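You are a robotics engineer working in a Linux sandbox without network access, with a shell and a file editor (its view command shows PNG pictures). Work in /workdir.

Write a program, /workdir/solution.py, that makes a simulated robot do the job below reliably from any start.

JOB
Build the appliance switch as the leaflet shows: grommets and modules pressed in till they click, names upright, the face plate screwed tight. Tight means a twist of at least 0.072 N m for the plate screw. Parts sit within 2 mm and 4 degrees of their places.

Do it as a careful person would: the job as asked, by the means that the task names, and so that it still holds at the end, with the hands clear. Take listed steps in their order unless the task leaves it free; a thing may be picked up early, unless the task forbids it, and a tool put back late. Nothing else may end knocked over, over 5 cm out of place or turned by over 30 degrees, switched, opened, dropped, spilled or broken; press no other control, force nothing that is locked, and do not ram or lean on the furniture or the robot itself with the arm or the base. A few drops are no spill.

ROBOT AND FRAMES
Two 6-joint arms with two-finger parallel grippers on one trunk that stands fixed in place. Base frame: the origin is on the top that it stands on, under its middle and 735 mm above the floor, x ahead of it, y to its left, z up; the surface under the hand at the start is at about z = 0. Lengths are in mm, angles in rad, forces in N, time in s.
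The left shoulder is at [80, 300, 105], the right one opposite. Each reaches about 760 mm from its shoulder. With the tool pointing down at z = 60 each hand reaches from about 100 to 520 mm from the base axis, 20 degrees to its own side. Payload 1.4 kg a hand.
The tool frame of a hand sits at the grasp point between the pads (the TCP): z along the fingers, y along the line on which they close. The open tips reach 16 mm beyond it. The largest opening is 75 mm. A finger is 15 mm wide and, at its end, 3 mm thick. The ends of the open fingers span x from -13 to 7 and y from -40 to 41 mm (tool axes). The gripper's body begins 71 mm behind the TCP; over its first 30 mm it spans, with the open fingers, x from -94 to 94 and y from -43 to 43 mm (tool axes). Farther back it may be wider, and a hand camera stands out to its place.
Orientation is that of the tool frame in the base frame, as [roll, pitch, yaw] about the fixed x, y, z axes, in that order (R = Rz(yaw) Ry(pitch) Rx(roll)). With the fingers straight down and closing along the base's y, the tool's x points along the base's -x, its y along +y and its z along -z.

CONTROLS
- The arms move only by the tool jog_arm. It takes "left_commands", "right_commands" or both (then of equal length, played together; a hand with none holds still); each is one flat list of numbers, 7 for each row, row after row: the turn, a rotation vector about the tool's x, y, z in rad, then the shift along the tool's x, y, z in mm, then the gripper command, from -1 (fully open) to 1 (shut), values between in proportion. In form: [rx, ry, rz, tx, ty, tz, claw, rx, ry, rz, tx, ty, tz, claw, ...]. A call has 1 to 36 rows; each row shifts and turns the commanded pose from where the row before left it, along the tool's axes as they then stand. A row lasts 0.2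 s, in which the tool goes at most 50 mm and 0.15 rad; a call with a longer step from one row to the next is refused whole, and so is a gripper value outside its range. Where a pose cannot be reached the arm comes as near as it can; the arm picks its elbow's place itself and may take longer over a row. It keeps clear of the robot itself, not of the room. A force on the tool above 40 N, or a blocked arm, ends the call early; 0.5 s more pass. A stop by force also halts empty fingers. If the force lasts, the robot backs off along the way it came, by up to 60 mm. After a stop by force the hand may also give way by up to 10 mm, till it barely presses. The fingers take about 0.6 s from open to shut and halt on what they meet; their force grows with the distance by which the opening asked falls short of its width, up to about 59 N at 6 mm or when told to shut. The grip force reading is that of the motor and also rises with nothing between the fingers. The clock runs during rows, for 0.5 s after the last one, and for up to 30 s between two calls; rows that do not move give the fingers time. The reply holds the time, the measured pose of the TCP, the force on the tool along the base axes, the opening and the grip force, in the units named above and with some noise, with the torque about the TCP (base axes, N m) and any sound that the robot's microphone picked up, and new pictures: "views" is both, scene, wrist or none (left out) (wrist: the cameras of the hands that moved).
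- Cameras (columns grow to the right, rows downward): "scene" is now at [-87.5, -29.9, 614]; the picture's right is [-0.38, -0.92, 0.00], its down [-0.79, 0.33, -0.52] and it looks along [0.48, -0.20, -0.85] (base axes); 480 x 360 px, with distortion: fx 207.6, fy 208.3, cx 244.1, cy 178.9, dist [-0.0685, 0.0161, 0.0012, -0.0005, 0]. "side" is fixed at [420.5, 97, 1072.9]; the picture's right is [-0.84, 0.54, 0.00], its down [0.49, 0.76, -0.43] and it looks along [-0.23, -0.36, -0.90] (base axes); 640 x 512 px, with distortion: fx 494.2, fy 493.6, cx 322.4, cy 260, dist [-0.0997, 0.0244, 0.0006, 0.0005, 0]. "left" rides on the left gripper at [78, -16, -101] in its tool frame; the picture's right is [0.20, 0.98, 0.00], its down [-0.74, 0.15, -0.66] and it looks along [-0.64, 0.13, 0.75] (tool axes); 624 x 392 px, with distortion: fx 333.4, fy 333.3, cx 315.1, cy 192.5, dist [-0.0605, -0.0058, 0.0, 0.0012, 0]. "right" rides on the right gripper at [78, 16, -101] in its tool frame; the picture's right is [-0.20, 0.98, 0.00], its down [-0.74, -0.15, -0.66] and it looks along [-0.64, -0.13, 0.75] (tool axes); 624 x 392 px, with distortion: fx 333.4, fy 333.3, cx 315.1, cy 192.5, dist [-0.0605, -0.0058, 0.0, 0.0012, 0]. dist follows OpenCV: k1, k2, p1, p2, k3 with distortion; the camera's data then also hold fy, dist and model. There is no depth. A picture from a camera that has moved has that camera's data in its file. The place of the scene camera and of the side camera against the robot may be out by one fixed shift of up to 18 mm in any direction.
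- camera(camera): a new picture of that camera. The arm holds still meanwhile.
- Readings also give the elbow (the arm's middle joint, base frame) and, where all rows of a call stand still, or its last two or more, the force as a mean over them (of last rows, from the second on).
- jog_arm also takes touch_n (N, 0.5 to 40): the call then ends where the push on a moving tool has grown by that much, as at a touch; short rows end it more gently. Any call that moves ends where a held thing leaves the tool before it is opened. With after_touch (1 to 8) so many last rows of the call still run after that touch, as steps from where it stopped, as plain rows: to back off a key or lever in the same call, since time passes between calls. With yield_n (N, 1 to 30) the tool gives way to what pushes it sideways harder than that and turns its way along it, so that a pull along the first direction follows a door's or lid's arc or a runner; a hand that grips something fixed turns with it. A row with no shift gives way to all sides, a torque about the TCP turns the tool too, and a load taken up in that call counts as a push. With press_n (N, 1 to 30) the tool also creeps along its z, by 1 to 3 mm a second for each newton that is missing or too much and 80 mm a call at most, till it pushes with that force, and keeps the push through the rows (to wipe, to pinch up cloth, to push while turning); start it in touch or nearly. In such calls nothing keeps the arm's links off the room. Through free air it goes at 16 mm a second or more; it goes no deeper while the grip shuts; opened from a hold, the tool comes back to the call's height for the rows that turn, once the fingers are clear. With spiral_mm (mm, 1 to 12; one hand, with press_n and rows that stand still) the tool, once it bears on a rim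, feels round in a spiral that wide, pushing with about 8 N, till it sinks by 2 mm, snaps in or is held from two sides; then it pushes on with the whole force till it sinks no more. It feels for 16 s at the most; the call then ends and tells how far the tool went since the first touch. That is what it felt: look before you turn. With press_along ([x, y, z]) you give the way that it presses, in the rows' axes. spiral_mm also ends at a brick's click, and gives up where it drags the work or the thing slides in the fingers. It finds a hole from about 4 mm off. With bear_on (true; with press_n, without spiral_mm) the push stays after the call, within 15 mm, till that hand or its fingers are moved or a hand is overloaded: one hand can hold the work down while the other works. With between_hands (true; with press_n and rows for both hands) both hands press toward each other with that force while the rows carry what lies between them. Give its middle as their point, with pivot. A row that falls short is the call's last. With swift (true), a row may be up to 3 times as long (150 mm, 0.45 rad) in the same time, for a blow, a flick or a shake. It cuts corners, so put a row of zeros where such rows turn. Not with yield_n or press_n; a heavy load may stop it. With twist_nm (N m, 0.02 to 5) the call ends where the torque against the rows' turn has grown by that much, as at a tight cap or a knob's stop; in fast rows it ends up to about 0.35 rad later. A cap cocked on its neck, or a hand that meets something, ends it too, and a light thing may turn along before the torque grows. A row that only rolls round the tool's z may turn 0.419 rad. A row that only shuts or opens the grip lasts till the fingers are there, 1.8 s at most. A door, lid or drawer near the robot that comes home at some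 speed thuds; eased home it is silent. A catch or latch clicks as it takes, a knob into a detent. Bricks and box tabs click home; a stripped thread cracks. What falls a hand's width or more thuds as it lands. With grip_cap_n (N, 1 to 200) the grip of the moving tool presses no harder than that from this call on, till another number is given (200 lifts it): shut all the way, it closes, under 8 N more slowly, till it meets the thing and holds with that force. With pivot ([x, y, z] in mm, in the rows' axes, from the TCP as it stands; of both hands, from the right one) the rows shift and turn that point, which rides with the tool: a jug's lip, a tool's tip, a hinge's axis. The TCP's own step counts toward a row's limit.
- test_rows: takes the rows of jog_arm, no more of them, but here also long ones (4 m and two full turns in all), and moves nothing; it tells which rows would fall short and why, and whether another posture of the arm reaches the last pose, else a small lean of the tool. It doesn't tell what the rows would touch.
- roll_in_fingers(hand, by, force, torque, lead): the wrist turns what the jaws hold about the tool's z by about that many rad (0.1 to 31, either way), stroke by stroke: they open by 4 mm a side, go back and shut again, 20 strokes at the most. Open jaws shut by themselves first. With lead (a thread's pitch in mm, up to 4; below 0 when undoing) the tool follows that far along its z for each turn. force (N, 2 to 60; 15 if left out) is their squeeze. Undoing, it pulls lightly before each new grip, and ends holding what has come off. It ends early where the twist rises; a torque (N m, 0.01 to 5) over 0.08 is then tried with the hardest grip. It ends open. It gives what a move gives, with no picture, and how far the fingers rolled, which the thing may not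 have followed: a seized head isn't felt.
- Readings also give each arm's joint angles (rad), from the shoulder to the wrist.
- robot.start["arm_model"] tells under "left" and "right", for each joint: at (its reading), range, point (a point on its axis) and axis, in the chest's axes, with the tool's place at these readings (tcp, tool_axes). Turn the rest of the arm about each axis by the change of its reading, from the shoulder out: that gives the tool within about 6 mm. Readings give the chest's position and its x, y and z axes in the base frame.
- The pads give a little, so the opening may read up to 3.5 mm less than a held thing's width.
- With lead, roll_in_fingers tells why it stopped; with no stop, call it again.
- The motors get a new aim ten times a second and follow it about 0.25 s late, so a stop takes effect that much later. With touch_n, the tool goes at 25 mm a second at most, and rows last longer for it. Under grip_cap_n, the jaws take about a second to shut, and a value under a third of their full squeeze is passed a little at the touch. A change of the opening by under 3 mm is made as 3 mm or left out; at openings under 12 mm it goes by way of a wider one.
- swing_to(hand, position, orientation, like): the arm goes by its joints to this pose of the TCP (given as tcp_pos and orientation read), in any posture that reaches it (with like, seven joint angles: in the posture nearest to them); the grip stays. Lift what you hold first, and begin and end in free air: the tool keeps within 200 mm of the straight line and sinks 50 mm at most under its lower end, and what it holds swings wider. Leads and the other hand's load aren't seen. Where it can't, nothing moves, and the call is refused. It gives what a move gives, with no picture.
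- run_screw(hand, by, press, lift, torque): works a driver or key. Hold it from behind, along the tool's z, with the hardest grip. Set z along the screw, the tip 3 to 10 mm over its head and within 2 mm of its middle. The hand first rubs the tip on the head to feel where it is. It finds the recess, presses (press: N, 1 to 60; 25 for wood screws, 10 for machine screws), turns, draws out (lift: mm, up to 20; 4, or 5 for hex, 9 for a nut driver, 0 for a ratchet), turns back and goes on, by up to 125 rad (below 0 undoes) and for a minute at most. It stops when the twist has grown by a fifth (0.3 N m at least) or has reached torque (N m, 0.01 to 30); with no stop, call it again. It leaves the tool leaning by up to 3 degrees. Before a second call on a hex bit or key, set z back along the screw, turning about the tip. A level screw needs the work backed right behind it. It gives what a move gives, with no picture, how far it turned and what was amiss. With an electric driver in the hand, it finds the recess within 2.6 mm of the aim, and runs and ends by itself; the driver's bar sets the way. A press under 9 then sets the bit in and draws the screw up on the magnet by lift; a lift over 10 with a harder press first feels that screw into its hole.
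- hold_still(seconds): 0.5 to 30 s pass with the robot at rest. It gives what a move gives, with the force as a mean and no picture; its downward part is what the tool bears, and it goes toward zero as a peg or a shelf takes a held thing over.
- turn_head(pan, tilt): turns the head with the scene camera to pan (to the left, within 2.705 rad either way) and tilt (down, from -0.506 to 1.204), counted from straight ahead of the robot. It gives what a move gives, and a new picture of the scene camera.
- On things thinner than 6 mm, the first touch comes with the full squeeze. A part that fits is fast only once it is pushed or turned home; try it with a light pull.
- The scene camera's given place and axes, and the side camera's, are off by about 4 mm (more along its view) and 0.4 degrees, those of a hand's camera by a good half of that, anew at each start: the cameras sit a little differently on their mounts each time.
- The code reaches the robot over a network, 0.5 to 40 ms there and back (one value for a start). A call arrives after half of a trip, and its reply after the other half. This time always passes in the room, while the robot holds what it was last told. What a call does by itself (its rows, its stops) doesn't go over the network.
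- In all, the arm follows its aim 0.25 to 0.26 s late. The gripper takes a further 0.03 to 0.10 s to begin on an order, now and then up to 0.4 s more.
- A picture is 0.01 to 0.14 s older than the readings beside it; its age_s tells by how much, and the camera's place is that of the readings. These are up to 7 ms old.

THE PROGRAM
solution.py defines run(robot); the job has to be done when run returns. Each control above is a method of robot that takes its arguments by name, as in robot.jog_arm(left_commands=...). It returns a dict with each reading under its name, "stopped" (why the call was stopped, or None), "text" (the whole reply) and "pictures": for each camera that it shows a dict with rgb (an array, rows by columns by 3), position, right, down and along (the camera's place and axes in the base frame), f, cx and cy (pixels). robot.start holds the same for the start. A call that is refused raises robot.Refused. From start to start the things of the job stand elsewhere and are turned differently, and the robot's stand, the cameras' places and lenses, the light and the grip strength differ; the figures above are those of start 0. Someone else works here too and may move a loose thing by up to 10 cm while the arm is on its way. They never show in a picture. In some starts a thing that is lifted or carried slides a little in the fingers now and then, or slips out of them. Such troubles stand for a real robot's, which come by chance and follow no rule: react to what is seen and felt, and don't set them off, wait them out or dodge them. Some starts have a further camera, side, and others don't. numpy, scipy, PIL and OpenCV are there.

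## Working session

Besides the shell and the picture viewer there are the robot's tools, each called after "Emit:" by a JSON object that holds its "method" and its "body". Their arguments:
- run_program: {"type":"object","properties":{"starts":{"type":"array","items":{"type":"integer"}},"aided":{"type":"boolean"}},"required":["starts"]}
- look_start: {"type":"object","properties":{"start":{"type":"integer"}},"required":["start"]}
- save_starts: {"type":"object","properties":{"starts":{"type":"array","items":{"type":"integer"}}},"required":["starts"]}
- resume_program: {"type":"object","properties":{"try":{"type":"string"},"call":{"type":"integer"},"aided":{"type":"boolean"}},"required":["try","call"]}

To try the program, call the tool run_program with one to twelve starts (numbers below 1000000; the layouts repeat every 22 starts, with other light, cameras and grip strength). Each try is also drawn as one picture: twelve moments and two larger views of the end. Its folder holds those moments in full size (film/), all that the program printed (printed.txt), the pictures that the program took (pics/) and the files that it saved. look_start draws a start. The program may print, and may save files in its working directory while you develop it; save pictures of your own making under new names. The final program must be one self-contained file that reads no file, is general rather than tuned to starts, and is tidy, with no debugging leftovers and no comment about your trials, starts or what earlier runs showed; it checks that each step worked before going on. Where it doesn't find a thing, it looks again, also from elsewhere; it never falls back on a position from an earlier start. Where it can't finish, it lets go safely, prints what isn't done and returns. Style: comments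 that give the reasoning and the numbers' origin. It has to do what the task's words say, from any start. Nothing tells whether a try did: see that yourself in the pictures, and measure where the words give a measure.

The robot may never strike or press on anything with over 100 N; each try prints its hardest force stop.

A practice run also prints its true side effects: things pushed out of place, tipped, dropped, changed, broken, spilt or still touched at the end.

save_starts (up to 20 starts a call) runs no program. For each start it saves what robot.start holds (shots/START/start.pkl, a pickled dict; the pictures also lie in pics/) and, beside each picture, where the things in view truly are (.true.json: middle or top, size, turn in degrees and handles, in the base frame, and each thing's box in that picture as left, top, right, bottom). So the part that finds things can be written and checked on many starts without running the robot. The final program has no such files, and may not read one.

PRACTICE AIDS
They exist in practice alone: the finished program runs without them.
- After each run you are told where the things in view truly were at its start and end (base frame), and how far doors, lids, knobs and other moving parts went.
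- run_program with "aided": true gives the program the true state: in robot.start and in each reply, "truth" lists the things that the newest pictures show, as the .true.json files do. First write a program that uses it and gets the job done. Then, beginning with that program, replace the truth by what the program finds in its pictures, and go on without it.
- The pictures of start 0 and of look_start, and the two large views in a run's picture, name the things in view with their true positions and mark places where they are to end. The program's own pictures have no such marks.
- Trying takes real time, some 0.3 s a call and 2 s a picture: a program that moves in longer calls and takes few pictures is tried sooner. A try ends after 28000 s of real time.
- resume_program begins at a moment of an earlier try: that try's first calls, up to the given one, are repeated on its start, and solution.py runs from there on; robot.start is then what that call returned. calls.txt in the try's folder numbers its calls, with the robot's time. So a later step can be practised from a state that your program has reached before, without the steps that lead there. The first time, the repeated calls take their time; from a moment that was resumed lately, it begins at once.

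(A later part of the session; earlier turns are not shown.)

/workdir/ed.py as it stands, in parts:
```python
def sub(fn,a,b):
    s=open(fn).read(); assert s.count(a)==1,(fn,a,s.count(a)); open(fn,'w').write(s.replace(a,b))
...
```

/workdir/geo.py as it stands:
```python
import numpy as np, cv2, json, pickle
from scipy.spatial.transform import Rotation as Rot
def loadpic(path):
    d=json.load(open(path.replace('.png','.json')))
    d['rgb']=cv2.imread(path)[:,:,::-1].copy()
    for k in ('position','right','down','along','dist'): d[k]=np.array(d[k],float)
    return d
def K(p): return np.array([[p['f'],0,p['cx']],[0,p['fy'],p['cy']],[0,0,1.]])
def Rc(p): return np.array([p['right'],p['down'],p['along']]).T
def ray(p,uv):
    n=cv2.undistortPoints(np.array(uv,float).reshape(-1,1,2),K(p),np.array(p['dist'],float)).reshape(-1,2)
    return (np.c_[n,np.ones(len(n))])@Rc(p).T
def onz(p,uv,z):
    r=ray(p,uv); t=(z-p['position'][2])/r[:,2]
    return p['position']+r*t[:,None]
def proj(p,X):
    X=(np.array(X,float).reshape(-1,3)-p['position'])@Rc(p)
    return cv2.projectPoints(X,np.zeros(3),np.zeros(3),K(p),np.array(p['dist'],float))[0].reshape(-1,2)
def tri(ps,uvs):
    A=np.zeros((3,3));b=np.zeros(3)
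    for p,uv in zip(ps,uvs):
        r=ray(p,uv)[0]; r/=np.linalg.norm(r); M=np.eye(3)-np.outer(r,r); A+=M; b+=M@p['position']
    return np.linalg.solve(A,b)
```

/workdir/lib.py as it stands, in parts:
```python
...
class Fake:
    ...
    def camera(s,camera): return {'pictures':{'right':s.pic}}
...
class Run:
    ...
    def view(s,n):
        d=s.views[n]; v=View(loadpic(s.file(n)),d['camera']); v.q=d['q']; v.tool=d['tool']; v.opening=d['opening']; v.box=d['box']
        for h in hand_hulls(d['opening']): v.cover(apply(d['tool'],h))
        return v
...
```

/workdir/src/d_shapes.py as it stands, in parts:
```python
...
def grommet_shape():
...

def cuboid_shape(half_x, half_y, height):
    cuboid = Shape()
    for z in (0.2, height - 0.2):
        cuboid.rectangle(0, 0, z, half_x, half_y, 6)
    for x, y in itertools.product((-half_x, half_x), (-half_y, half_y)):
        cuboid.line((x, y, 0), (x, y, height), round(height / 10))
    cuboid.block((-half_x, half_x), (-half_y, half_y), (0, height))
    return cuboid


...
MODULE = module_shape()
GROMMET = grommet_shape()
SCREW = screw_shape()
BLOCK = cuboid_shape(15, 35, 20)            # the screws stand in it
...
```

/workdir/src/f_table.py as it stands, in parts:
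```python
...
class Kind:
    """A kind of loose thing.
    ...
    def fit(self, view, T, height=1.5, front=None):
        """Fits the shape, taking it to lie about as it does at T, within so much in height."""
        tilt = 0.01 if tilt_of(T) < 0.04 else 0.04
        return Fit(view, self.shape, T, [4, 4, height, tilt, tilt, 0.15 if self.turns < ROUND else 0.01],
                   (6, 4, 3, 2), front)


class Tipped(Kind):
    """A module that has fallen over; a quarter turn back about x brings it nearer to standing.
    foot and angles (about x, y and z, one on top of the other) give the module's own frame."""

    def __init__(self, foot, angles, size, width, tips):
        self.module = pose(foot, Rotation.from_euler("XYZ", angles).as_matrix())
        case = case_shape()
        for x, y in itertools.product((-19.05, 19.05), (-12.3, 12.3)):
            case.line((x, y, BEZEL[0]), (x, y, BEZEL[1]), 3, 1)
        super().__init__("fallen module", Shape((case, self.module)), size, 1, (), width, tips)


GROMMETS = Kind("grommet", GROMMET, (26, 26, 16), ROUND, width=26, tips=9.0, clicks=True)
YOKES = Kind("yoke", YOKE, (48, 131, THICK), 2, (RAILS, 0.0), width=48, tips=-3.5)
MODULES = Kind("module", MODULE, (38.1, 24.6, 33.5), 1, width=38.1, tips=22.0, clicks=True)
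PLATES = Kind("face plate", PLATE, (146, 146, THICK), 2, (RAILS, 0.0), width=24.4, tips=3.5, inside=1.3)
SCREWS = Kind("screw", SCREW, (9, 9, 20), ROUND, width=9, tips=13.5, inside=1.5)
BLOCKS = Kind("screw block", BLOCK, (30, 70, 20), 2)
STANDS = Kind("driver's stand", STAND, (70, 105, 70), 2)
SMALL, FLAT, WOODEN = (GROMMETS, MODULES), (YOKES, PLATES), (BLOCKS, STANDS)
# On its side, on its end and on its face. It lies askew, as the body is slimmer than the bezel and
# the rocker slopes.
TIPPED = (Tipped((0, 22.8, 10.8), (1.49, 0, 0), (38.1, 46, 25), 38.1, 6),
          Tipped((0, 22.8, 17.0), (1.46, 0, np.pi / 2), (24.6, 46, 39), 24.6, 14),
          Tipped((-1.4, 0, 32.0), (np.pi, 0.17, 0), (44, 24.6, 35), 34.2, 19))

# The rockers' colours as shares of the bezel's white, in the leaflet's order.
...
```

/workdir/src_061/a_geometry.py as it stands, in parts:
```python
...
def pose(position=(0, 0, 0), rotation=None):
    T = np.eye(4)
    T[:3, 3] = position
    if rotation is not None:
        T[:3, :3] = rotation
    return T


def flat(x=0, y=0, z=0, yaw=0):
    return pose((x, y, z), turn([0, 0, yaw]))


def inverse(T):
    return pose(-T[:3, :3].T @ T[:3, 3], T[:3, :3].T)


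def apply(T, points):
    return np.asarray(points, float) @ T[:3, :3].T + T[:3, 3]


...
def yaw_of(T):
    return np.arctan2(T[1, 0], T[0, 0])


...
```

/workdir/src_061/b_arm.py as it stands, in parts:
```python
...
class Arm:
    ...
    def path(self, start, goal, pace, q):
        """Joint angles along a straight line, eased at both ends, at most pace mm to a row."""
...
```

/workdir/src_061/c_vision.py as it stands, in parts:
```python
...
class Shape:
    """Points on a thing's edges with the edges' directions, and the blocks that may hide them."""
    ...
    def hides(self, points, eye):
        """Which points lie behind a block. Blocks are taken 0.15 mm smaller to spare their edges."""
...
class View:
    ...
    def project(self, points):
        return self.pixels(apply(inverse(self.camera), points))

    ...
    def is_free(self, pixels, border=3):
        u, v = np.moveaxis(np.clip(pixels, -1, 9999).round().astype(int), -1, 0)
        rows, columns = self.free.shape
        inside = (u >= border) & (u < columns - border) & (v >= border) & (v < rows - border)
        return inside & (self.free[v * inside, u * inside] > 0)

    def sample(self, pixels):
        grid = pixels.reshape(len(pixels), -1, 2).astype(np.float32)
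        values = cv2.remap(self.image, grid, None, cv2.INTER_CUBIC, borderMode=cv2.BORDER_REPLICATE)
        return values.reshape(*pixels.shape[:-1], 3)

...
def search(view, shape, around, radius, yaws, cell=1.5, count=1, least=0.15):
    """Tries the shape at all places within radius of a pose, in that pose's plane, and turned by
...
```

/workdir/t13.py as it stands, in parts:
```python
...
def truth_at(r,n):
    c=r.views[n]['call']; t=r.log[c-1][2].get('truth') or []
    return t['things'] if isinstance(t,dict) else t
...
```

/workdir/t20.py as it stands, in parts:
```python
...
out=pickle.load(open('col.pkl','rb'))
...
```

View /workdir/v/a.png

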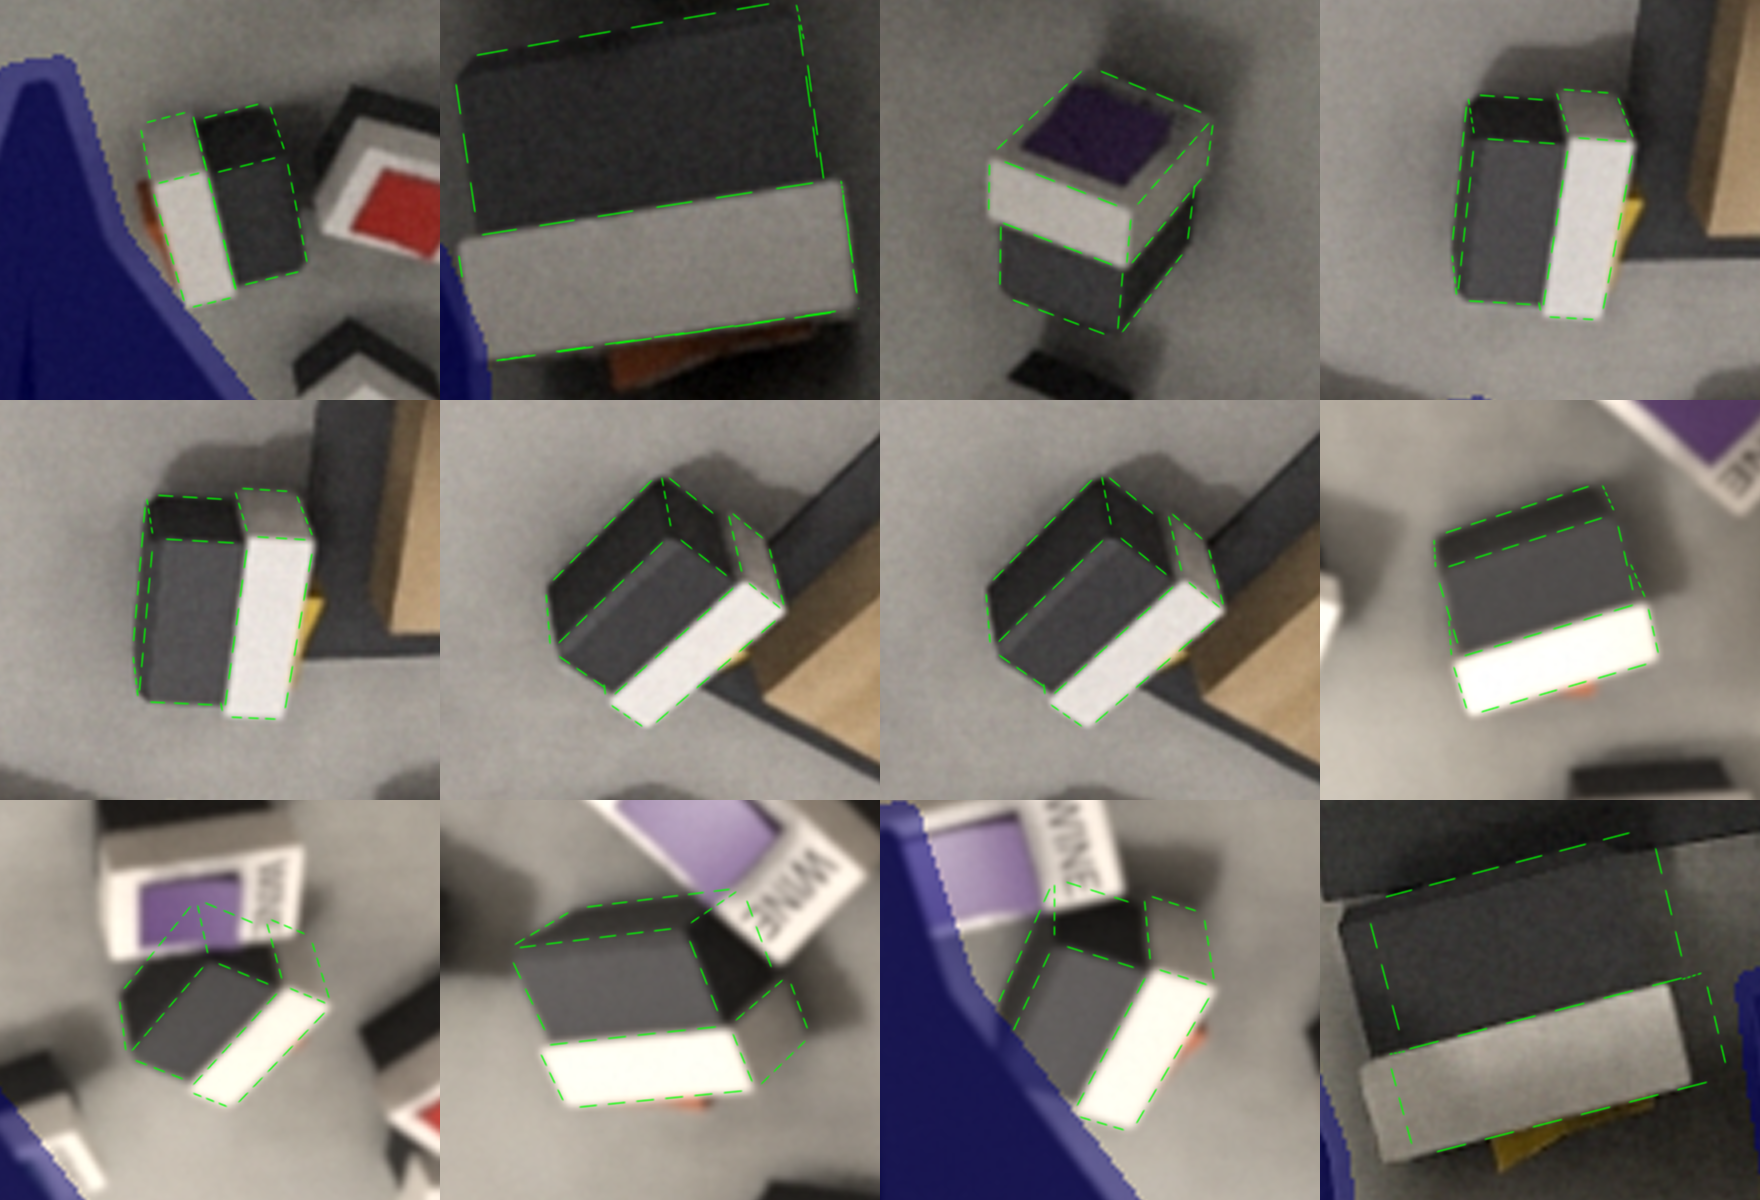

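```bash
cd /workdir && grep -H -i -E "left the (tool|fingers)|slipped" runs/*/printed.txt | grep -v -E "screw|test drop" | cut -c1-220 | awk -F: '!s[$1 $2]++' | tail -50; cat dev.py dev2.py
```

```text
runs/013_start0/printed.txt:<run_path>.Failed: the arm was stopped: stopped in row 18 (right hand): the held thing left the tool; the commanded pose is now the measured one
runs/028_start42/printed.txt:face plate: stopped in row 4 (right hand): the held thing left the tool; the commanded pose is now the measured one
runs/030_start48/printed.txt:face plate: stopped in row 8 (right hand): the held thing left the tool; the commanded pose is now the measured one
runs/030_start50/printed.txt:face plate: stopped in row 5 (right hand): the held thing left the tool; the commanded pose is now the measured one
runs/033_start68/printed.txt:face plate: stopped in row 4 (right hand): the held thing left the tool; the commanded pose is now the measured one
runs/034_start73/printed.txt:face plate: stopped in row 9 (right hand): the held thing left the tool; the commanded pose is now the measured one
runs/034_start81/printed.txt:face plate: stopped in row 15 (right hand): the held thing left the tool; the commanded pose is now the measured one
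runs/037_start93/printed.txt:face plate: stopped in row 6 (right hand): the held thing left the tool; the commanded pose is now the measured one
runs/039_start97/printed.txt:face plate: stopped in row 7 (right hand): the held thing left the tool; the commanded pose is now the measured one
runs/045_start110/printed.txt:face plate: stopped in row 5 (right hand): the held thing left the tool; the commanded pose is now the measured one
runs/045_start123/printed.txt:hob module: stopped in row 4 (right hand): the held thing left the tool; the commanded pose is now the measured one
runs/046_start110/printed.txt:top yoke: stopped in row 4 (right hand): the held thing left the tool; the commanded pose is now the measured one
runs/046_start114/printed.txt:face plate: stopped in row 8 (right hand): the held thing left the tool; the commanded pose is now the measured one
runs/052_start138/printed.txt:bottom yoke: stopped in row 16 (right hand): the held thing left the tool; the commanded pose is now the measured one
runs/052_start139/printed.txt:top yoke: stopped in row 6 (right hand): the held thing left the tool; the commanded pose is now the measured one
runs/053_start117/printed.txt:face plate: stopped in row 15 (right hand): the held thing left the tool; the commanded pose is now the measured one
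runs/053_start128/printed.txt:bottom yoke: stopped in row 5 (right hand): the held thing left the tool; the commanded pose is now the measured one
runs/053_start135/printed.txt:face plate: stopped in row 7 (right hand): the held thing left the tool; the commanded pose is now the measured one
runs/053_start138/printed.txt:bottom yoke: stopped in row 4 (right hand): the held thing left the tool; the commanded pose is now the measured one
runs/059_start143/printed.txt:face plate: stopped in row 15 (right hand): the held thing left the tool; the commanded pose is now the measured one
runs/059_start149/printed.txt:face plate: stopped in row 10 (right hand): the held thing left the tool; the commanded pose is now the measured one
runs/061_start152/printed.txt:tap module: stopped in row 4 (right hand): the held thing left the tool; the commanded pose is now the measured one


# ---- development wrapper
import pickle,time,traceback,builtins,sys,os
np.set_printoptions(suppress=True,precision=2,linewidth=200)
LOG=[];VIEWS=[];MOVES=[]
class Rec:
    def __init__(s,r): s._r=r; s.start=r.start; s.Refused=r.Refused; s.n=0; s.npic={}
    def __getattr__(s,name):
        f=getattr(s._r,name)
        def call(**kw):
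            s.n+=1; rep=f(**kw)
            for k in rep.get('pictures',{}): s.npic[k]=s.npic.get(k,0)+1
            LOG.append((name,{k:v for k,v in kw.items() if 'commands' not in k},{k:v for k,v in rep.items() if k not in('pictures','text')})); return rep
        return call
_look=Eye.look
def look(s,*a,**k):
    v=_look(s,*a,**k); v.n=len(VIEWS)
    VIEWS.append(dict(side=s.arm.side,call=s.arm.robot.n,k=s.arm.robot.npic[s.arm.side],camera=v.camera,tool=s.arm.tool,q=s.arm.q,opening=s.arm.opening,box=s.box)); return v
Eye.look=look
_send=Arm.send
def send(s,aims,**k):
    q0=s.q; a0=s.aim
    try: _send(s,aims,**k)
    finally: MOVES.append((s.robot.n,q0,a0,s.aim,s.q,s.sag.copy(),len(aims)))
Arm.send=send
def s6(d): return (np.asarray(d)*[1,1,1,1e3,1e3,1e3]).round(1)
T0=time.time()
def note(*a):
    t=next((r['time'] for n,k,r in LOG[::-1] if 'time' in r),0)
    NOTES.write(f'[{len(LOG)} v{len(VIEWS)-1} {t:.0f}s] '+' '.join(f'{x:.2f}' if isinstance(x,float) else str(x) for x in a)+'\n'); NOTES.flush()
_run=run
def run(robot):
    global NOTES
    NOTES=open('notes.txt','w')
    try: _run(Rec(robot))
    except Exception: print(traceback.format_exc()[-1500:]); note(traceback.format_exc())
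    finally: pickle.dump(dict(log=LOG,views=VIEWS,moves=MOVES,real=(T0,time.time()),start={k:v for k,v in robot.start.items() if k!='pictures'}),open('log.pkl','wb'))

# ---- tracing
def things(name=''):
    t=next((r['truth'] for n,k,r in LOG[::-1] if r.get('truth')),[]); t=t['things'] if isinstance(t,dict) else t
    return [x for x in t if name in x['name']]
def trace(cls,name,fmt=None):
    f=getattr(cls,name)
    def g(s,*a,**k):
        try: r=f(s,*a,**k)
        except Failed as e:
            if not getattr(e,'told',0): note('  !!',name,str(e)[:150]); e.told=1
            raise
        if fmt:
            m=fmt(s,r,*a,**k)
            if m is not None: note(' ',name,*m)
        return r
    setattr(cls,name,g)
FITS=[]
_fi=Fit.__init__
def fi(s,view,shape,guess,*a,**k): _fi(s,view,shape,guess,*a,**k); s.guess=guess; FITS.append(s); del FITS[:-8]
Fit.__init__=fi
def fs(f): return (f'{f.match:.2f}/{f.shown:.1f}',s6(gap(f.pose,f.guess)))
def bestfit(n): return fs(max(FITS[-n:],key=lambda f:f.match))
trace(Table,'confirm',lambda s,r,t,v,rad:(t.kind.name,*bestfit(2),t.colours[-1] if t.colours else ''))
trace(Table,'survey',lambda s,r:[f'\n      {t.kind.name} {t.pose[:3,3].round()} {np.degrees(yaw_of(t.pose)):.0f} m{t.match:.2f} '+(f'{min(COLOURS,key=t.unlike)} {min(map(t.unlike,COLOURS)):.2f} n{len(t.colours)}' if t.colours else '') for t in s.things])
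trace(Eye,'calibrate',lambda s,r:('off',s.arm.offsets*1e3,'box',s6(to_step(s.box)),'mount',s6(to_step(inverse(MOUNT)@s.mount)),len(s.sightings)))
trace(Eye,'find_box_again',lambda s,r,*a:(s6(to_step(s.box)),))
trace(Builder,'plan_grasp',lambda s,r,t:(t.pose[:3,3].round(),'yaw %.0f'%np.degrees(wrap(yaw_of(t.pose@r)+np.pi)),'z',(r[:3,2]).round(2),'aside %.0f'%apply(r,(0,0,TIPS))[0],'open %.0f'%(37.5*(1-s.arm.claw)),'room %.1f'%clearance(s.arm.outline(t.pose@r,37.5*(1-s.arm.claw)),s.table.obstacles(t))))
trace(Builder,'shut_on',lambda s,r,t:(s.arm.opening,s.arm.reply['right_grip_force'],'held',s.held[:3,3].round(1),'off',(inverse(s.arm.tool)@t)[1,3]))
_fh=Builder.fit_held; HM=[]
def fit_held(s,view,slide,spread):
    r=_fh(s,view,slide,spread); HM.append(r[0])
    if spread[0]<.2: note('  held',f'{r[0]:.2f}',s6(to_step(inverse(s.held)@r[1])),s.arm.opening)
    return r
Builder.fit_held=fit_held
_sh=Builder.find_held
def find_held(s,view):
    h=s.held; HM.clear()
    try: _sh(s,view)
    except Failed as e: note('  !! find_held',str(e),np.round(sorted(HM)[-3:],2)); e.told=1; raise
    note('  find_held',f'{max(HM):.2f} n{len(HM)}',s6(to_step(inverse(h)@s.held)),s.arm.opening)
Builder.find_held=find_held
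_sb=Builder.see_box
def see_box(s,view,part):
    FITS.clear(); VIEWS[-1].update(part=part,step=s.step.title); b=s.eye.box
    try: r=_sb(s,view,part)
    except Failed as e: note('  !! see_box',str(e),[round(float(f.match),2) for f in FITS]); e.told=1; raise
    note('  see_box',[round(float(f.match),2) for f in FITS],s6(gap(r,b))); return r
Builder.see_box=see_box
trace(Builder,'feel_plate',lambda s,r:(s.step.error,))
trace(Builder,'line_up',lambda s,r,*a:(s6(gap(s.part(),r)),'shift',s.step.shift))
trace(Builder,'see_entry',lambda s,r,**k:(s6(gap(s.part(),r)),) if (s.part()-r)[2,3]<3 else None)
trace(Builder,'enter',lambda s,r,e,d:('on the rim',d) if r is None else None)
trace(Builder,'press',lambda s,r,S,f:(s6(gap(s.arm.tool,S)),s.arm.heard,'F',max(x[2]['right_ft_force'][2] for x in LOG[-4:] if 'right_ft_force' in x[2])))
trace(Builder,'sits',lambda s,r:(r,*(bestfit(5) if FITS and (s.step.kind in FLAT or not r) else ())))
trace(Arm,'send',lambda s,r,*a,**k:('heard',s.reply['heard']) if s.reply.get('heard','snap')!='snap' else ('stroke',s.opening,s.reply['right_grip_force'],'lag %.0f'%((s.aim-s.q-s.sag)[5]*1e3),s.tool[:3,3].round(1)) if 'twist_nm' in k else None)
for n in('pick','insert','pick_screw','turn_in','put_back'): trace(Builder,n,lambda s,r,*a:('done',))
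_persist=Builder.persist
STATES={}
def persist(s,step,adv,*a,**k):
    title=(('start ' if adv.args[0]<9 else 'tighten ') if isinstance(adv,partial) else '')+step.title
    if RESUME:
        if title==_title: GO[0]=1
        if GO[0]!=1: return
    def strip(t): return (t.kind.name,{k:v for k,v in t.__dict__.items() if k!='kind'})
    STATES[title]=pickle.dumps(dict(call=s.arm.robot.n+RESUME.get('call',0),arm={k:v for k,v in s.arm.__dict__.items() if k in('offsets','sag','claw','aim','ring')},eye={k:v for k,v in s.eye.__dict__.items() if k!='arm'},things=[strip(t) for t in s.table.things],turned=[x.turned for x in s.steps],slots=s.slots,layout=s.table.layout))
    pickle.dump(STATES,open('states.pkl','wb')); note('==',title,'call',s.arm.robot.n+RESUME.get('call',0)); tries_cap=(3,) if RESUME else a; _persist(s,step,adv,*tries_cap,**k)
    if RESUME and title==_last: GO[0]=2
Builder.persist=persist
RESUME={}; GO=[0]
if os.path.exists('/workdir/resume.txt'):
    _d,_title,_last=(open('/workdir/resume.txt').read().strip().split('|')+[''])[:3]
    _S=pickle.load(open(f'/workdir/runs/{_d}/states.pkl','rb'))
    RESUME=pickle.loads(_S[_title] if _title in _S else _S['setting the '+_title])
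    def prepare(s):
        s.arm.__dict__.update(RESUME['arm']); s.eye.__dict__.update(RESUME['eye']); s.slots=RESUME.get('slots',s.slots); s.table.layout=RESUME.get('layout',s.eye.box)
        for x,t in zip(s.steps,RESUME.get('turned',())): x.turned=t
        K={k.name:k for k in globals().values() if isinstance(k,Kind)}
        for k,d in RESUME['things']: t=Thing(K[k],np.eye(4)); t.__dict__.update(d); s.table.things.append(t)
    Builder.prepare=prepare
trace(Table,'find_fallen',lambda s,r,k,l,h:('last',l[:3,3].round(),'->',None if r is None else (r.pose[:3,3].round(),round(np.degrees(yaw_of(r.pose))),round(np.degrees(tilt_of(r.pose)))),[(x['centre'],x['yaw'],x['tilt']) for x in things(k.name)]))
trace(Builder,'rub',lambda s,r,e:(s6(gap(s.part(),e)),))
```

```bash
cd /workdir && cp -r src src_062 && cp src_061/d_shapes.py src_061/f_table.py src/ && python - <<'E'
from ed import *
sub(D,'def cuboid_shape(half_x, half_y, height):','def cuboid_shape(half_x, half_y, height, spacing=10):')
sub(D,'round(height / 10))','round(height / spacing))')
sub(D,'''GROMMET = grommet_shape()
''','''# A module that has fallen over shows its bevelled foot, and little of its rocker.
CASE = Shape((cuboid_shape(17.1, 10.85, 18, 6), flat(z=-1.75)), (cuboid_shape(19.05, 12.1, 12.9, 4), flat(z=15.9)))
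GROMMET = grommet_shape()
''')
sub(F,'''

GROMMETS = Kind(''','''

class Tipped(Kind):
    """A module that has fallen over; a quarter turn back about x brings it nearer to standing.
    foot and angles (about x, y and z, one on top of the other) give the module's own frame."""

    def __init__(self, foot, angles, size, width, tips):
        self.module = pose(foot, Rotation.from_euler("XYZ", angles).as_matrix())
        super().__init__("fallen module", Shape((CASE, self.module)), size, 1, width=width, tips=tips)

    def white_on_black(self, view, T):
        """How much lighter it is on its bezel than on its body, side for side: about 0.65."""
        T = T @ self.module
        around = np.array([point for side, share in itertools.product((-1, 1), (-0.6, -0.2, 0.2, 0.6))
                           for point in ((side, share, 1), (share, side, 1))])
        eye, rings = apply(inverse(T), view.camera[:3, 3]), (around * [19.2, 12.3, 23], around * [17.2, 11, 7])
        shown = ~CASE.hides(rings[0], eye) & ~CASE.hides(rings[1], eye)
        white, black = (view.sample(view.project(apply(T, ring))).min(1) for ring in rings)
        return np.median(((white - black) / (np.maximum(white, black) + 0.02))[shown]) if shown.any() else 0.0


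GROMMETS = Kind(''')
sub(F,'''(YOKES, PLATES), (BLOCKS, STANDS)
''','''(YOKES, PLATES), (BLOCKS, STANDS)
# On its side, on its end and on its face. It lies askew, as the body is slimmer than the bezel and
# the rocker slopes.
TIPPED = (Tipped((0, 22.8, 10.8), (1.5, 0, 0), (38.1, 48, 25), 38.1, 6),
          Tipped((0, 22.8, 17.1), (1.46, 0, np.pi / 2), (24.6, 48, 39), 24.6, 14),
          Tipped((-1.4, 0, 32.0), (np.pi, 0.17, 0), (44, 24.6, 36), 34.2, 19))
''')
E
cat > t123.py <<'E'
from lib import *
from t13 import truth_at
from multiprocessing import Pool
def job(a):
    d,n=a; r=Run(d); v=r.view(n); out=[]; sh=v.box@inverse(flat(355,-295))
    tt=[(apply(sh,x['centre']),x) for x in truth_at(r,n)]
    ahead=apply(v.camera,(0,-30,250)); t0=time.time(); hit=set()
    for ki,k in enumerate(TIPPED):
        for rank,(s,T) in enumerate(search(v,k.shape,flat(*ahead[:2]),190,k.yaws,k.cell,10)):
          for j in range(4):
            c0=apply(k.module,(0,0,15))*[1,1,0]
            f=k.fit(v,T@pose(c0)@flat(yaw=j*np.pi/2)@pose(-c0))
            if f.match<.6 or f.shown<.6: continue
            c=apply(f.pose@k.module,(0,0,16)); dd,x=min(((np.linalg.norm((c-p)[:2]),x) for p,x in tt),key=lambda a:a[0],default=(999,None))
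            true=dd<10 and 'module' in x['name'] and x['tilt']>30 and ki==(0 if x['centre'][2]<15 else 1)
            out.append((d,n,ki,rank,j,s,f.match,k.white_on_black(v,f.pose),f.pose[2,3],true,x and x['name'],dd,f.pose,x and x['tilt']))
    vis=[(d,n,x['centre']) for p,x in tt if 'module' in x['name'] and x['tilt']>30 and x['centre'][2]<22 and v.is_free(v.project(p)[None],20)[0]]
    return out,vis,time.time()-t0
if __name__=='__main__':
    J=[('062_start140',n) for n in [29,30,31,32,45,46,47]]+[('062_start141',n) for n in range(21,27)]+[('062_start143',n) for n in range(29,43)]+[('062_start144',20),('062_start144',21)]+[('062_start145',n) for n in range(20,26)]
    J+=[(d[5:],n) for i,d in enumerate(sorted(glob.glob('runs/062_start*')+glob.glob('runs/053_start*'))) for n in range(9+i%2,19,2)]
    with Pool(2) as p: R=p.map(job,J)
    pickle.dump(R,open('tip.pkl','wb'))
    O=[o for r in R for o in r[0]]; print(np.mean([r[2] for r in R]))
    for r in R:
        for vis in r[1]:
            T=[o for o in r[0] if o[9] and o[7]>.3]; print(vis,[(o[2],o[3],o[4],round(float(o[5]),2),round(float(o[6]),2),round(float(o[7]),2)) for o in T])
    print('false')
    for o in sorted([o for o in O if not o[9] and o[7]>.3],key=lambda o:-o[6])[:30]: print(o[:5],np.round(o[5:9],2),o[10],round(o[11]),o[13])
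E
time python t123.py
```

```text
multiprocessing.pool.RemoteTraceback: 
"""
Traceback (most recent call last):
  File "/workdir/t123.py", line 5, in job
    d,n=a; r=Run(d); v=r.view(n); out=[]; sh=v.box@inverse(flat(355,-295))
                       ~~~~~~^^^
  File "/workdir/lib.py", line 32, in view
    d=s.views[n]; v=View(loadpic(s.file(n)),d['camera']); v.q=d['q']; v.tool=d['tool']; v.opening=d['opening']; v.box=d['box']
                                 ~~~~~~^^^
  File "/workdir/lib.py", line 30, in file
    return fs[v['k']-1+len(fs)-max(w['k'] for w in s.views if w['side']==v['side'])]
           ~~^^^^^^^^^^^^^^^^^^^^^^^^^^^^^^^^^^^^^^^^^^^^^^^^^^^^^^^^^^^^^^^^^^^^^^^
IndexError: list index out of range
"""

The above exception was the direct cause of the following exception:

Traceback (most recent call last):
  File "/workdir/t123.py", line 22, in <module>
    with Pool(2) as p: R=p.map(job,J)
                         ~~~~~^^^^^^^
IndexError: list index out of range

real	0m43.145s
user	1m18.650s
sys	0m0.728s
```

```bash
cd /workdir && df -h . | tail -1; for d in runs/0{24,28,30,31,34,36,37,39,45,46,53,58,59,62}_start*; do [ -f $d/log.pkl ] && echo -n "$d:$(ls $d/pics/*.png 2>/dev/null | wc -l) "; done; python - <<'E'
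from lib import *
ok=[]
for d in sorted(glob.glob('runs/0[2-6]*_start*')):
    if not os.path.exists(d+'/log.pkl'): continue
    try:
        r=Run(d)
        if len(r.views)<19 or r.start['time']>1: continue
        n=len(glob.glob(d+'/pics/*_right.png'))
        if n>=max(w['k'] for w in r.views) and r.start.get('truth'): ok.append(d)
    except Exception as e: pass
print(len(ok),ok); pickle.dump(ok,open('full_runs.pkl','wb'))
E
```

```text
/dev/vda        252G  3.5G   78G   5% /
runs/024_start11:0 runs/024_start12:0 runs/024_start13:0 runs/024_start14:0 runs/024_start15:0 runs/024_start16:0 runs/024_start17:0 runs/024_start18:0 runs/028_start33:0 runs/028_start34:0 runs/028_start36:0 runs/028_start37:0 runs/028_start38:0 runs/028_start39:0 runs/028_start40:0 runs/028_start41:0 runs/028_start42:0 runs/028_start43:0 runs/028_start46:0 runs/028_start47:0 runs/030_start48:0 runs/030_start49:0 runs/030_start50:0 runs/030_start51:0 runs/030_start52:0 runs/030_start53:0 runs/030_start54:0 runs/030_start55:0 runs/030_start58:0 runs/030_start59:0 runs/030_start63:0 runs/030_start64:0 runs/031_start59:0 runs/034_start72:0 runs/034_start73:0 runs/034_start74:0 runs/034_start75:0 runs/034_start76:0 runs/034_start77:0 runs/034_start78:0 runs/034_start79:0 runs/034_start80:0 runs/034_start81:0 runs/034_start82:0 runs/034_start83:0 runs/036_start72:0 runs/037_start84:0 runs/037_start85:0 runs/037_start86:0 runs/037_start87:0 runs/037_start88:0 runs/037_start89:0 runs/037_start90:0 runs/037_start91:0 runs/037_start92:0 runs/037_start93:0 runs/037_start94:0 runs/037_start95:0 runs/039_start100:0 runs/039_start101:0 runs/039_start102:0 runs/039_start103:0 runs/039_start104:0 runs/039_start105:0 runs/039_start106:0 runs/039_start107:0 runs/039_start96:0 runs/039_start97:0 runs/039_start98:0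 runs/039_start99:0 runs/045_start108:0 runs/045_start110:0 runs/045_start111:0 runs/045_start114:0 runs/045_start115:0 runs/045_start117:0 runs/045_start118:0 runs/045_start120:0 runs/045_start121:0 runs/045_start122:0 runs/045_start123:0 runs/046_start101:0 runs/046_start108:0 runs/046_start110:0 runs/046_start114:0 runs/046_start117:0 runs/046_start118:0 runs/046_start124:0 runs/046_start125:0 runs/046_start126:0 runs/046_start127:0 runs/046_start96:0 runs/053_start108:0 runs/053_start110:0 runs/053_start117:0 runs/053_start118:0 runs/053_start127:0 runs/053_start128:0 runs/053_start132:0 runs/053_start134:0 runs/053_start135:0 runs/053_start136:0 runs/053_start138:0 runs/053_start96:0 runs/058_start118:0 runs/058_start127:0 runs/058_start129:0 runs/058_start130:0 runs/058_start131:0 runs/058_start133:0 runs/058_start134:0 runs/058_start135:0 runs/058_start136:0 runs/058_start137:0 runs/058_start138:0 runs/058_start139:0 runs/059_start140:0 runs/059_start141:0 runs/059_start142:0 runs/059_start143:0 runs/059_start144:0 runs/059_start145:0 runs/059_start146:0 runs/059_start147:0 runs/059_start148:0 runs/059_start149:0 runs/059_start150:0 runs/059_start151:0 runs/062_start140:74 runs/062_start141:48 runs/062_start142:22 runs/062_start143:84 runs/062_start144:31 runs/062_start145:49 runs/062_start146:22 runs/062_start152:73 6 ['runs/062_start140', 'runs/062_start141', 'runs/062_start143', 'runs/062_start144', 'runs/062_start145', 'runs/062_start152']
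```

```bash
cd /workdir && sed -i "s/sorted(glob.glob('runs\/062_start\*')+glob.glob('runs\/053_start\*'))) for n in range(9+i%2,19,2)/sorted(glob.glob('runs\/062_start*'))) for n in range(8,17)/" t123.py && time python t123.py
```

```text
1.426150074629026
('062_start140', 29, [326.0, -550.0, 12.0]) [(0, 0, 0, 0.69, 0.98, 0.73)]
('062_start140', 30, [326.0, -550.0, 12.0]) [(0, 2, 0, 0.47, 0.92, 0.65)]
('062_start140', 31, [326.0, -550.0, 12.0]) [(0, 0, 0, 0.69, 0.89, 0.72)]
('062_start140', 32, [326.0, -550.0, 12.0]) [(0, 1, 0, 0.51, 1.0, 0.67)]
('062_start140', 46, [148.0, -418.0, 19.0]) []
('062_start141', 21, [223.0, -391.0, 12.0]) [(0, 0, 0, 0.8, 0.83, 0.64), (0, 8, 2, 0.49, 0.84, 0.64)]
('062_start141', 22, [223.0, -391.0, 12.0]) [(0, 0, 0, 0.77, 0.91, 0.64)]
('062_start141', 23, [223.0, -391.0, 12.0]) [(0, 0, 0, 0.83, 0.81, 0.67), (0, 1, 2, 0.57, 0.81, 0.67)]
('062_start141', 24, [223.0, -391.0, 12.0]) [(0, 0, 0, 0.78, 0.84, 0.68), (0, 2, 2, 0.53, 0.88, 0.68)]
('062_start141', 25, [223.0, -391.0, 12.0]) [(0, 0, 0, 0.65, 0.87, 0.66)]
('062_start141', 26, [223.0, -391.0, 12.0]) [(0, 0, 0, 0.78, 0.79, 0.6), (0, 1, 2, 0.52, 0.8, 0.6), (0, 7, 2, 0.45, 0.72, 0.75)]
('062_start143', 29, [277.0, -490.0, 12.0]) [(0, 0, 0, 0.65, 0.75, 0.68), (0, 1, 2, 0.6, 0.77, 0.69)]
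('062_start143', 30, [277.0, -490.0, 12.0]) [(0, 0, 0, 0.65, 0.88, 0.64)]
('062_start143', 31, [277.0, -490.0, 12.0]) [(0, 0, 0, 0.64, 0.78, 0.68), (0, 1, 2, 0.59, 0.73, 0.68)]
('062_start143', 32, [277.0, -490.0, 12.0]) [(0, 0, 0, 0.69, 0.98, 0.66), (0, 8, 2, 0.44, 0.98, 0.66)]
('062_start143', 33, [277.0, -490.0, 12.0]) [(0, 0, 0, 0.7, 0.96, 0.64), (0, 3, 2, 0.49, 0.96, 0.64)]
('062_start143', 38, [277.0, -490.0, 12.0]) [(0, 0, 0, 0.65, 0.83, 0.6), (0, 8, 2, 0.45, 0.85, 0.6)]
('062_start143', 39, [277.0, -490.0, 12.0]) [(0, 0, 0, 0.73, 0.81, 0.61), (0, 5, 2, 0.53, 0.82, 0.61)]
('062_start143', 40, [277.0, -490.0, 12.0]) []
('062_start143', 42, [277.0, -490.0, 12.0]) [(0, 0, 0, 0.63, 0.65, 0.64)]
('062_start144', 20, [262.0, -429.0, 12.0]) [(0, 0, 0, 0.73, 0.78, 0.71)]
('062_start144', 21, [262.0, -429.0, 12.0]) [(0, 0, 0, 0.7, 0.93, 0.59)]
('062_start145', 21, [125.0, -426.0, 12.0]) [(0, 0, 0, 0.75, 0.91, 0.66), (0, 2, 2, 0.6, 0.91, 0.66)]
('062_start145', 24, [125.0, -426.0, 12.0]) [(0, 0, 0, 0.69, 0.95, 0.64), (0, 1, 2, 0.6, 0.97, 0.64)]
false
('062_start144', 21, 2, 1, 0) [ 0.57  0.79  0.38 -0.52] boiling tap switch module 13 86
('062_start140', 45, 1, 6, 0) [ 0.41  0.76  0.31 -0.86] cable grommet 96 0
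('062_start145', 23, 0, 3, 0) [ 0.56  0.75  0.68 -0.14] freezer switch module 13 0
('062_start144', 20, 0, 2, 0) [ 0.5   0.75  0.38 -0.64] boiling tap switch module 16 86
('062_start140', 45, 1, 4, 2) [ 0.44  0.75  0.31 -1.11] cable grommet 96 0
('062_start141', 13, 2, 5, 2) [0.48 0.72 0.3  0.05] hood switch module 26 0
('062_start145', 21, 0, 3, 0) [ 0.6   0.71  0.35 -0.08] cable grommet 108 0
('062_start144', 12, 0, 3, 1) [0.46 0.71 0.48 1.65] dishwasher switch module 3 0
('062_start141', 13, 2, 5, 0) [0.48 0.71 0.67 0.04] hood switch module 25 0
('062_start140', 31, 1, 2, 0) [ 0.66  0.7   0.54 -1.83] wine cooler switch module 7 0
('062_start144', 20, 1, 3, 0) [0.5  0.69 0.47 0.66] boiling tap switch module 20 86
('062_start141', 24, 1, 1, 0) [ 0.54  0.69  0.44 -1.51] hob switch module 12 0
('062_start140', 31, 0, 1, 0) [ 0.56  0.69  0.43 -0.36] hob switch module 18 86
('062_start146', 10, 2, 8, 0) [ 0.49  0.69  0.5  -1.83] hob switch module 15 0
('062_start140', 32, 1, 1, 0) [ 0.62  0.69  0.62 -2.71] freezer switch module 5 0
('062_start152', 8, 1, 1, 0) [ 0.6   0.69  0.69 -2.54] freezer switch module 6 0
('062_start140', 45, 0, 1, 2) [ 0.47  0.69  0.36 -2.8 ] cable grommet 95 0
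('062_start141', 25, 1, 7, 0) [0.48 0.67 0.35 0.39] oven switch module 18 0
('062_start140', 29, 2, 5, 0) [0.51 0.67 0.38 0.37] hob switch module 10 86
('062_start140', 31, 2, 5, 0) [ 0.53  0.67  0.42 -1.35] hob switch module 12 86
('062_start140', 46, 1, 0, 0) [0.71 0.67 0.32 0.79] oven switch module 7 0
('062_start144', 20, 0, 3, 3) [ 0.49  0.67  0.34 -1.62] hob switch module 7 0
('062_start144', 20, 1, 0, 0) [0.61 0.67 0.67 0.47] freezer switch module 7 0
('062_start145', 23, 0, 2, 2) [0.57 0.67 0.59 1.49] dishwasher switch module 20 0
('062_start146', 8, 1, 4, 2) [ 0.51  0.67  0.7  -2.64] oven switch module 6 0
('062_start152', 10, 2, 3, 0) [ 0.56  0.67  0.5  -1.68] hob switch module 26 0
('062_start144', 20, 0, 5, 2) [ 0.43  0.66  0.36 -0.2 ] wine cooler switch module 33 0
('062_start152', 11, 0, 7, 1) [0.45 0.66 0.4  0.33] fridge switch module 11 0
('062_start144', 10, 1, 6, 0) [ 0.49  0.66  0.4  -3.06] boiling tap switch module 16 0
('062_start141', 23, 0, 8, 0) [0.46 0.66 0.52 0.85] freezer switch module 8 0
real	1m20.446s
user	2m32.708s
sys	0m1.255s
```

```bash
cd /workdir && cat > t124.py <<'E'
from lib import *
from t13 import truth_at
r=Run('062_start140')
for n in (46,49):
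    v=r.view(n); k=TIPPED[1]; ahead=apply(v.camera,(0,-30,250))
    x=[x for x in truth_at(r,n) if 'module' in x['name'] and x['tilt']>30][0]; c=apply(v.box@inverse(flat(355,-295)),x['centre'])
    print(ahead,c,v.project(c))
    for s,T in search(v,k.shape,flat(*c[:2]),30,k.yaws,k.cell,3): f=k.fit(v,T); print(s,T[:3,3],f.match,k.white_on_black(v,f.pose))
    print([(round(float(s),2),T[:2,3].round()) for s,T in search(v,k.shape,flat(*ahead[:2]),190,k.yaws,k.cell,10)])
E
python t124.py
```

```text
[ 273.61 -480.07   54.29] [ 137.69 -418.34   19.  ] [129.6   61.37]
0.6032786 [ 139.69 -418.34    0.  ] 0.45588235294117646 0.39165023
0.48470822 [ 151.69 -400.34    0.  ] 0.5344827586206896 -0.32616374
0.4725704 [ 133.69 -432.34    0.  ] 0.5588235294117647 -0.3147952
[(0.71, array([ 358., -512.])), (0.63, array([ 182., -496.])), (0.61, array([ 400., -578.])), (0.57, array([ 126., -602.])), (0.56, array([ 162., -502.])), (0.55, array([ 140., -596.])), (0.53, array([ 112., -462.])), (0.53, array([ 138., -418.])), (0.51, array([ 380., -598.])), (0.47, array([ 402., -474.]))]
[ 278.37 -497.96   53.47] [ 137.69 -418.34   19.  ] [113.46  45.93]
0.56420463 [ 139.69 -418.34    0.  ] 0.359375 0.4128469
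0.47672203 [ 133.69 -430.34    0.  ] 0.5625 -0.65653133
0.3972638 [ 151.69 -402.34    0.  ] 0.36363636363636365 -0.30963603
[(0.72, array([ 358., -512.])), (0.64, array([ 400., -580.])), (0.64, array([ 182., -498.])), (0.57, array([ 140., -598.])), (0.55, array([ 126., -598.])), (0.52, array([ 112., -464.])), (0.51, array([ 378., -598.])), (0.51, array([ 162., -508.])), (0.49, array([ 136., -418.])), (0.47, array([ 148., -514.]))]
```

```bash
cd /workdir && cat >> t124.py <<'E'
    f=max((k.fit(v,flat(c[0]+dx,c[1]+dy,0,np.radians(x['yaw'])+j*np.pi/2)@pose((0,-6,0)),2) for j in range(4) for dx in(-3,0,3) for dy in(-3,0,3)),key=lambda f:f.match)
    print('true',f.match,f.pose[:3,3],yaw_of(f.pose),[(s,T[:2,3],yaw_of(T)) for s,T in search(v,k.shape,flat(*c[:2]),30,k.yaws,k.cell,1)])
    for cell in(2,1.5,1.2): print(cell,[(s,T[:2,3],yaw_of(T)) for s,T in search(v,k.shape,flat(*c[:2]),30,np.arange(0,6.28,.12),cell,1)],search(v,k.shape,flat(*f.pose[:2,3],0,yaw_of(f.pose)),6,[0],cell,1)[0][0])
E
python t124.py | grep -v '^\[\|^0\.'
```

```text
true 0.9137931034482759 [ 138.27 -413.56   -2.15] 2.6707593420345375 [(np.float32(0.6032786), array([ 139.69, -418.34]), np.float64(-0.5727802827729669))]
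2 [(np.float32(0.6145587), array([ 139.69, -418.34]), np.float64(-0.5231853071795867))] 0.50295717
1.5 [(np.float32(0.64410055), array([ 139.19, -418.34]), np.float64(-0.5231853071795867))] 0.6418906
1.2 [(np.float32(0.6545167), array([ 138.89, -418.34]), np.float64(-0.5231853071795867))] 0.66521335
true 0.9310344827586207 [ 138.61 -413.79   -2.29] 2.676801605028805 [(np.float32(0.56420463), array([ 139.69, -418.34]), np.float64(-0.5727802827729669))]
2 [(np.float32(0.5503792), array([ 139.69, -420.34]), np.float64(-0.5231853071795867))] 0.5071326
1.5 [(np.float32(0.61138815), array([ 140.69, -413.84]), np.float64(2.6399999999999997))] 0.63909894
1.2 [(np.float32(0.6554906), array([ 141.29, -413.54]), np.float64(2.6399999999999997))] 0.67224175
```

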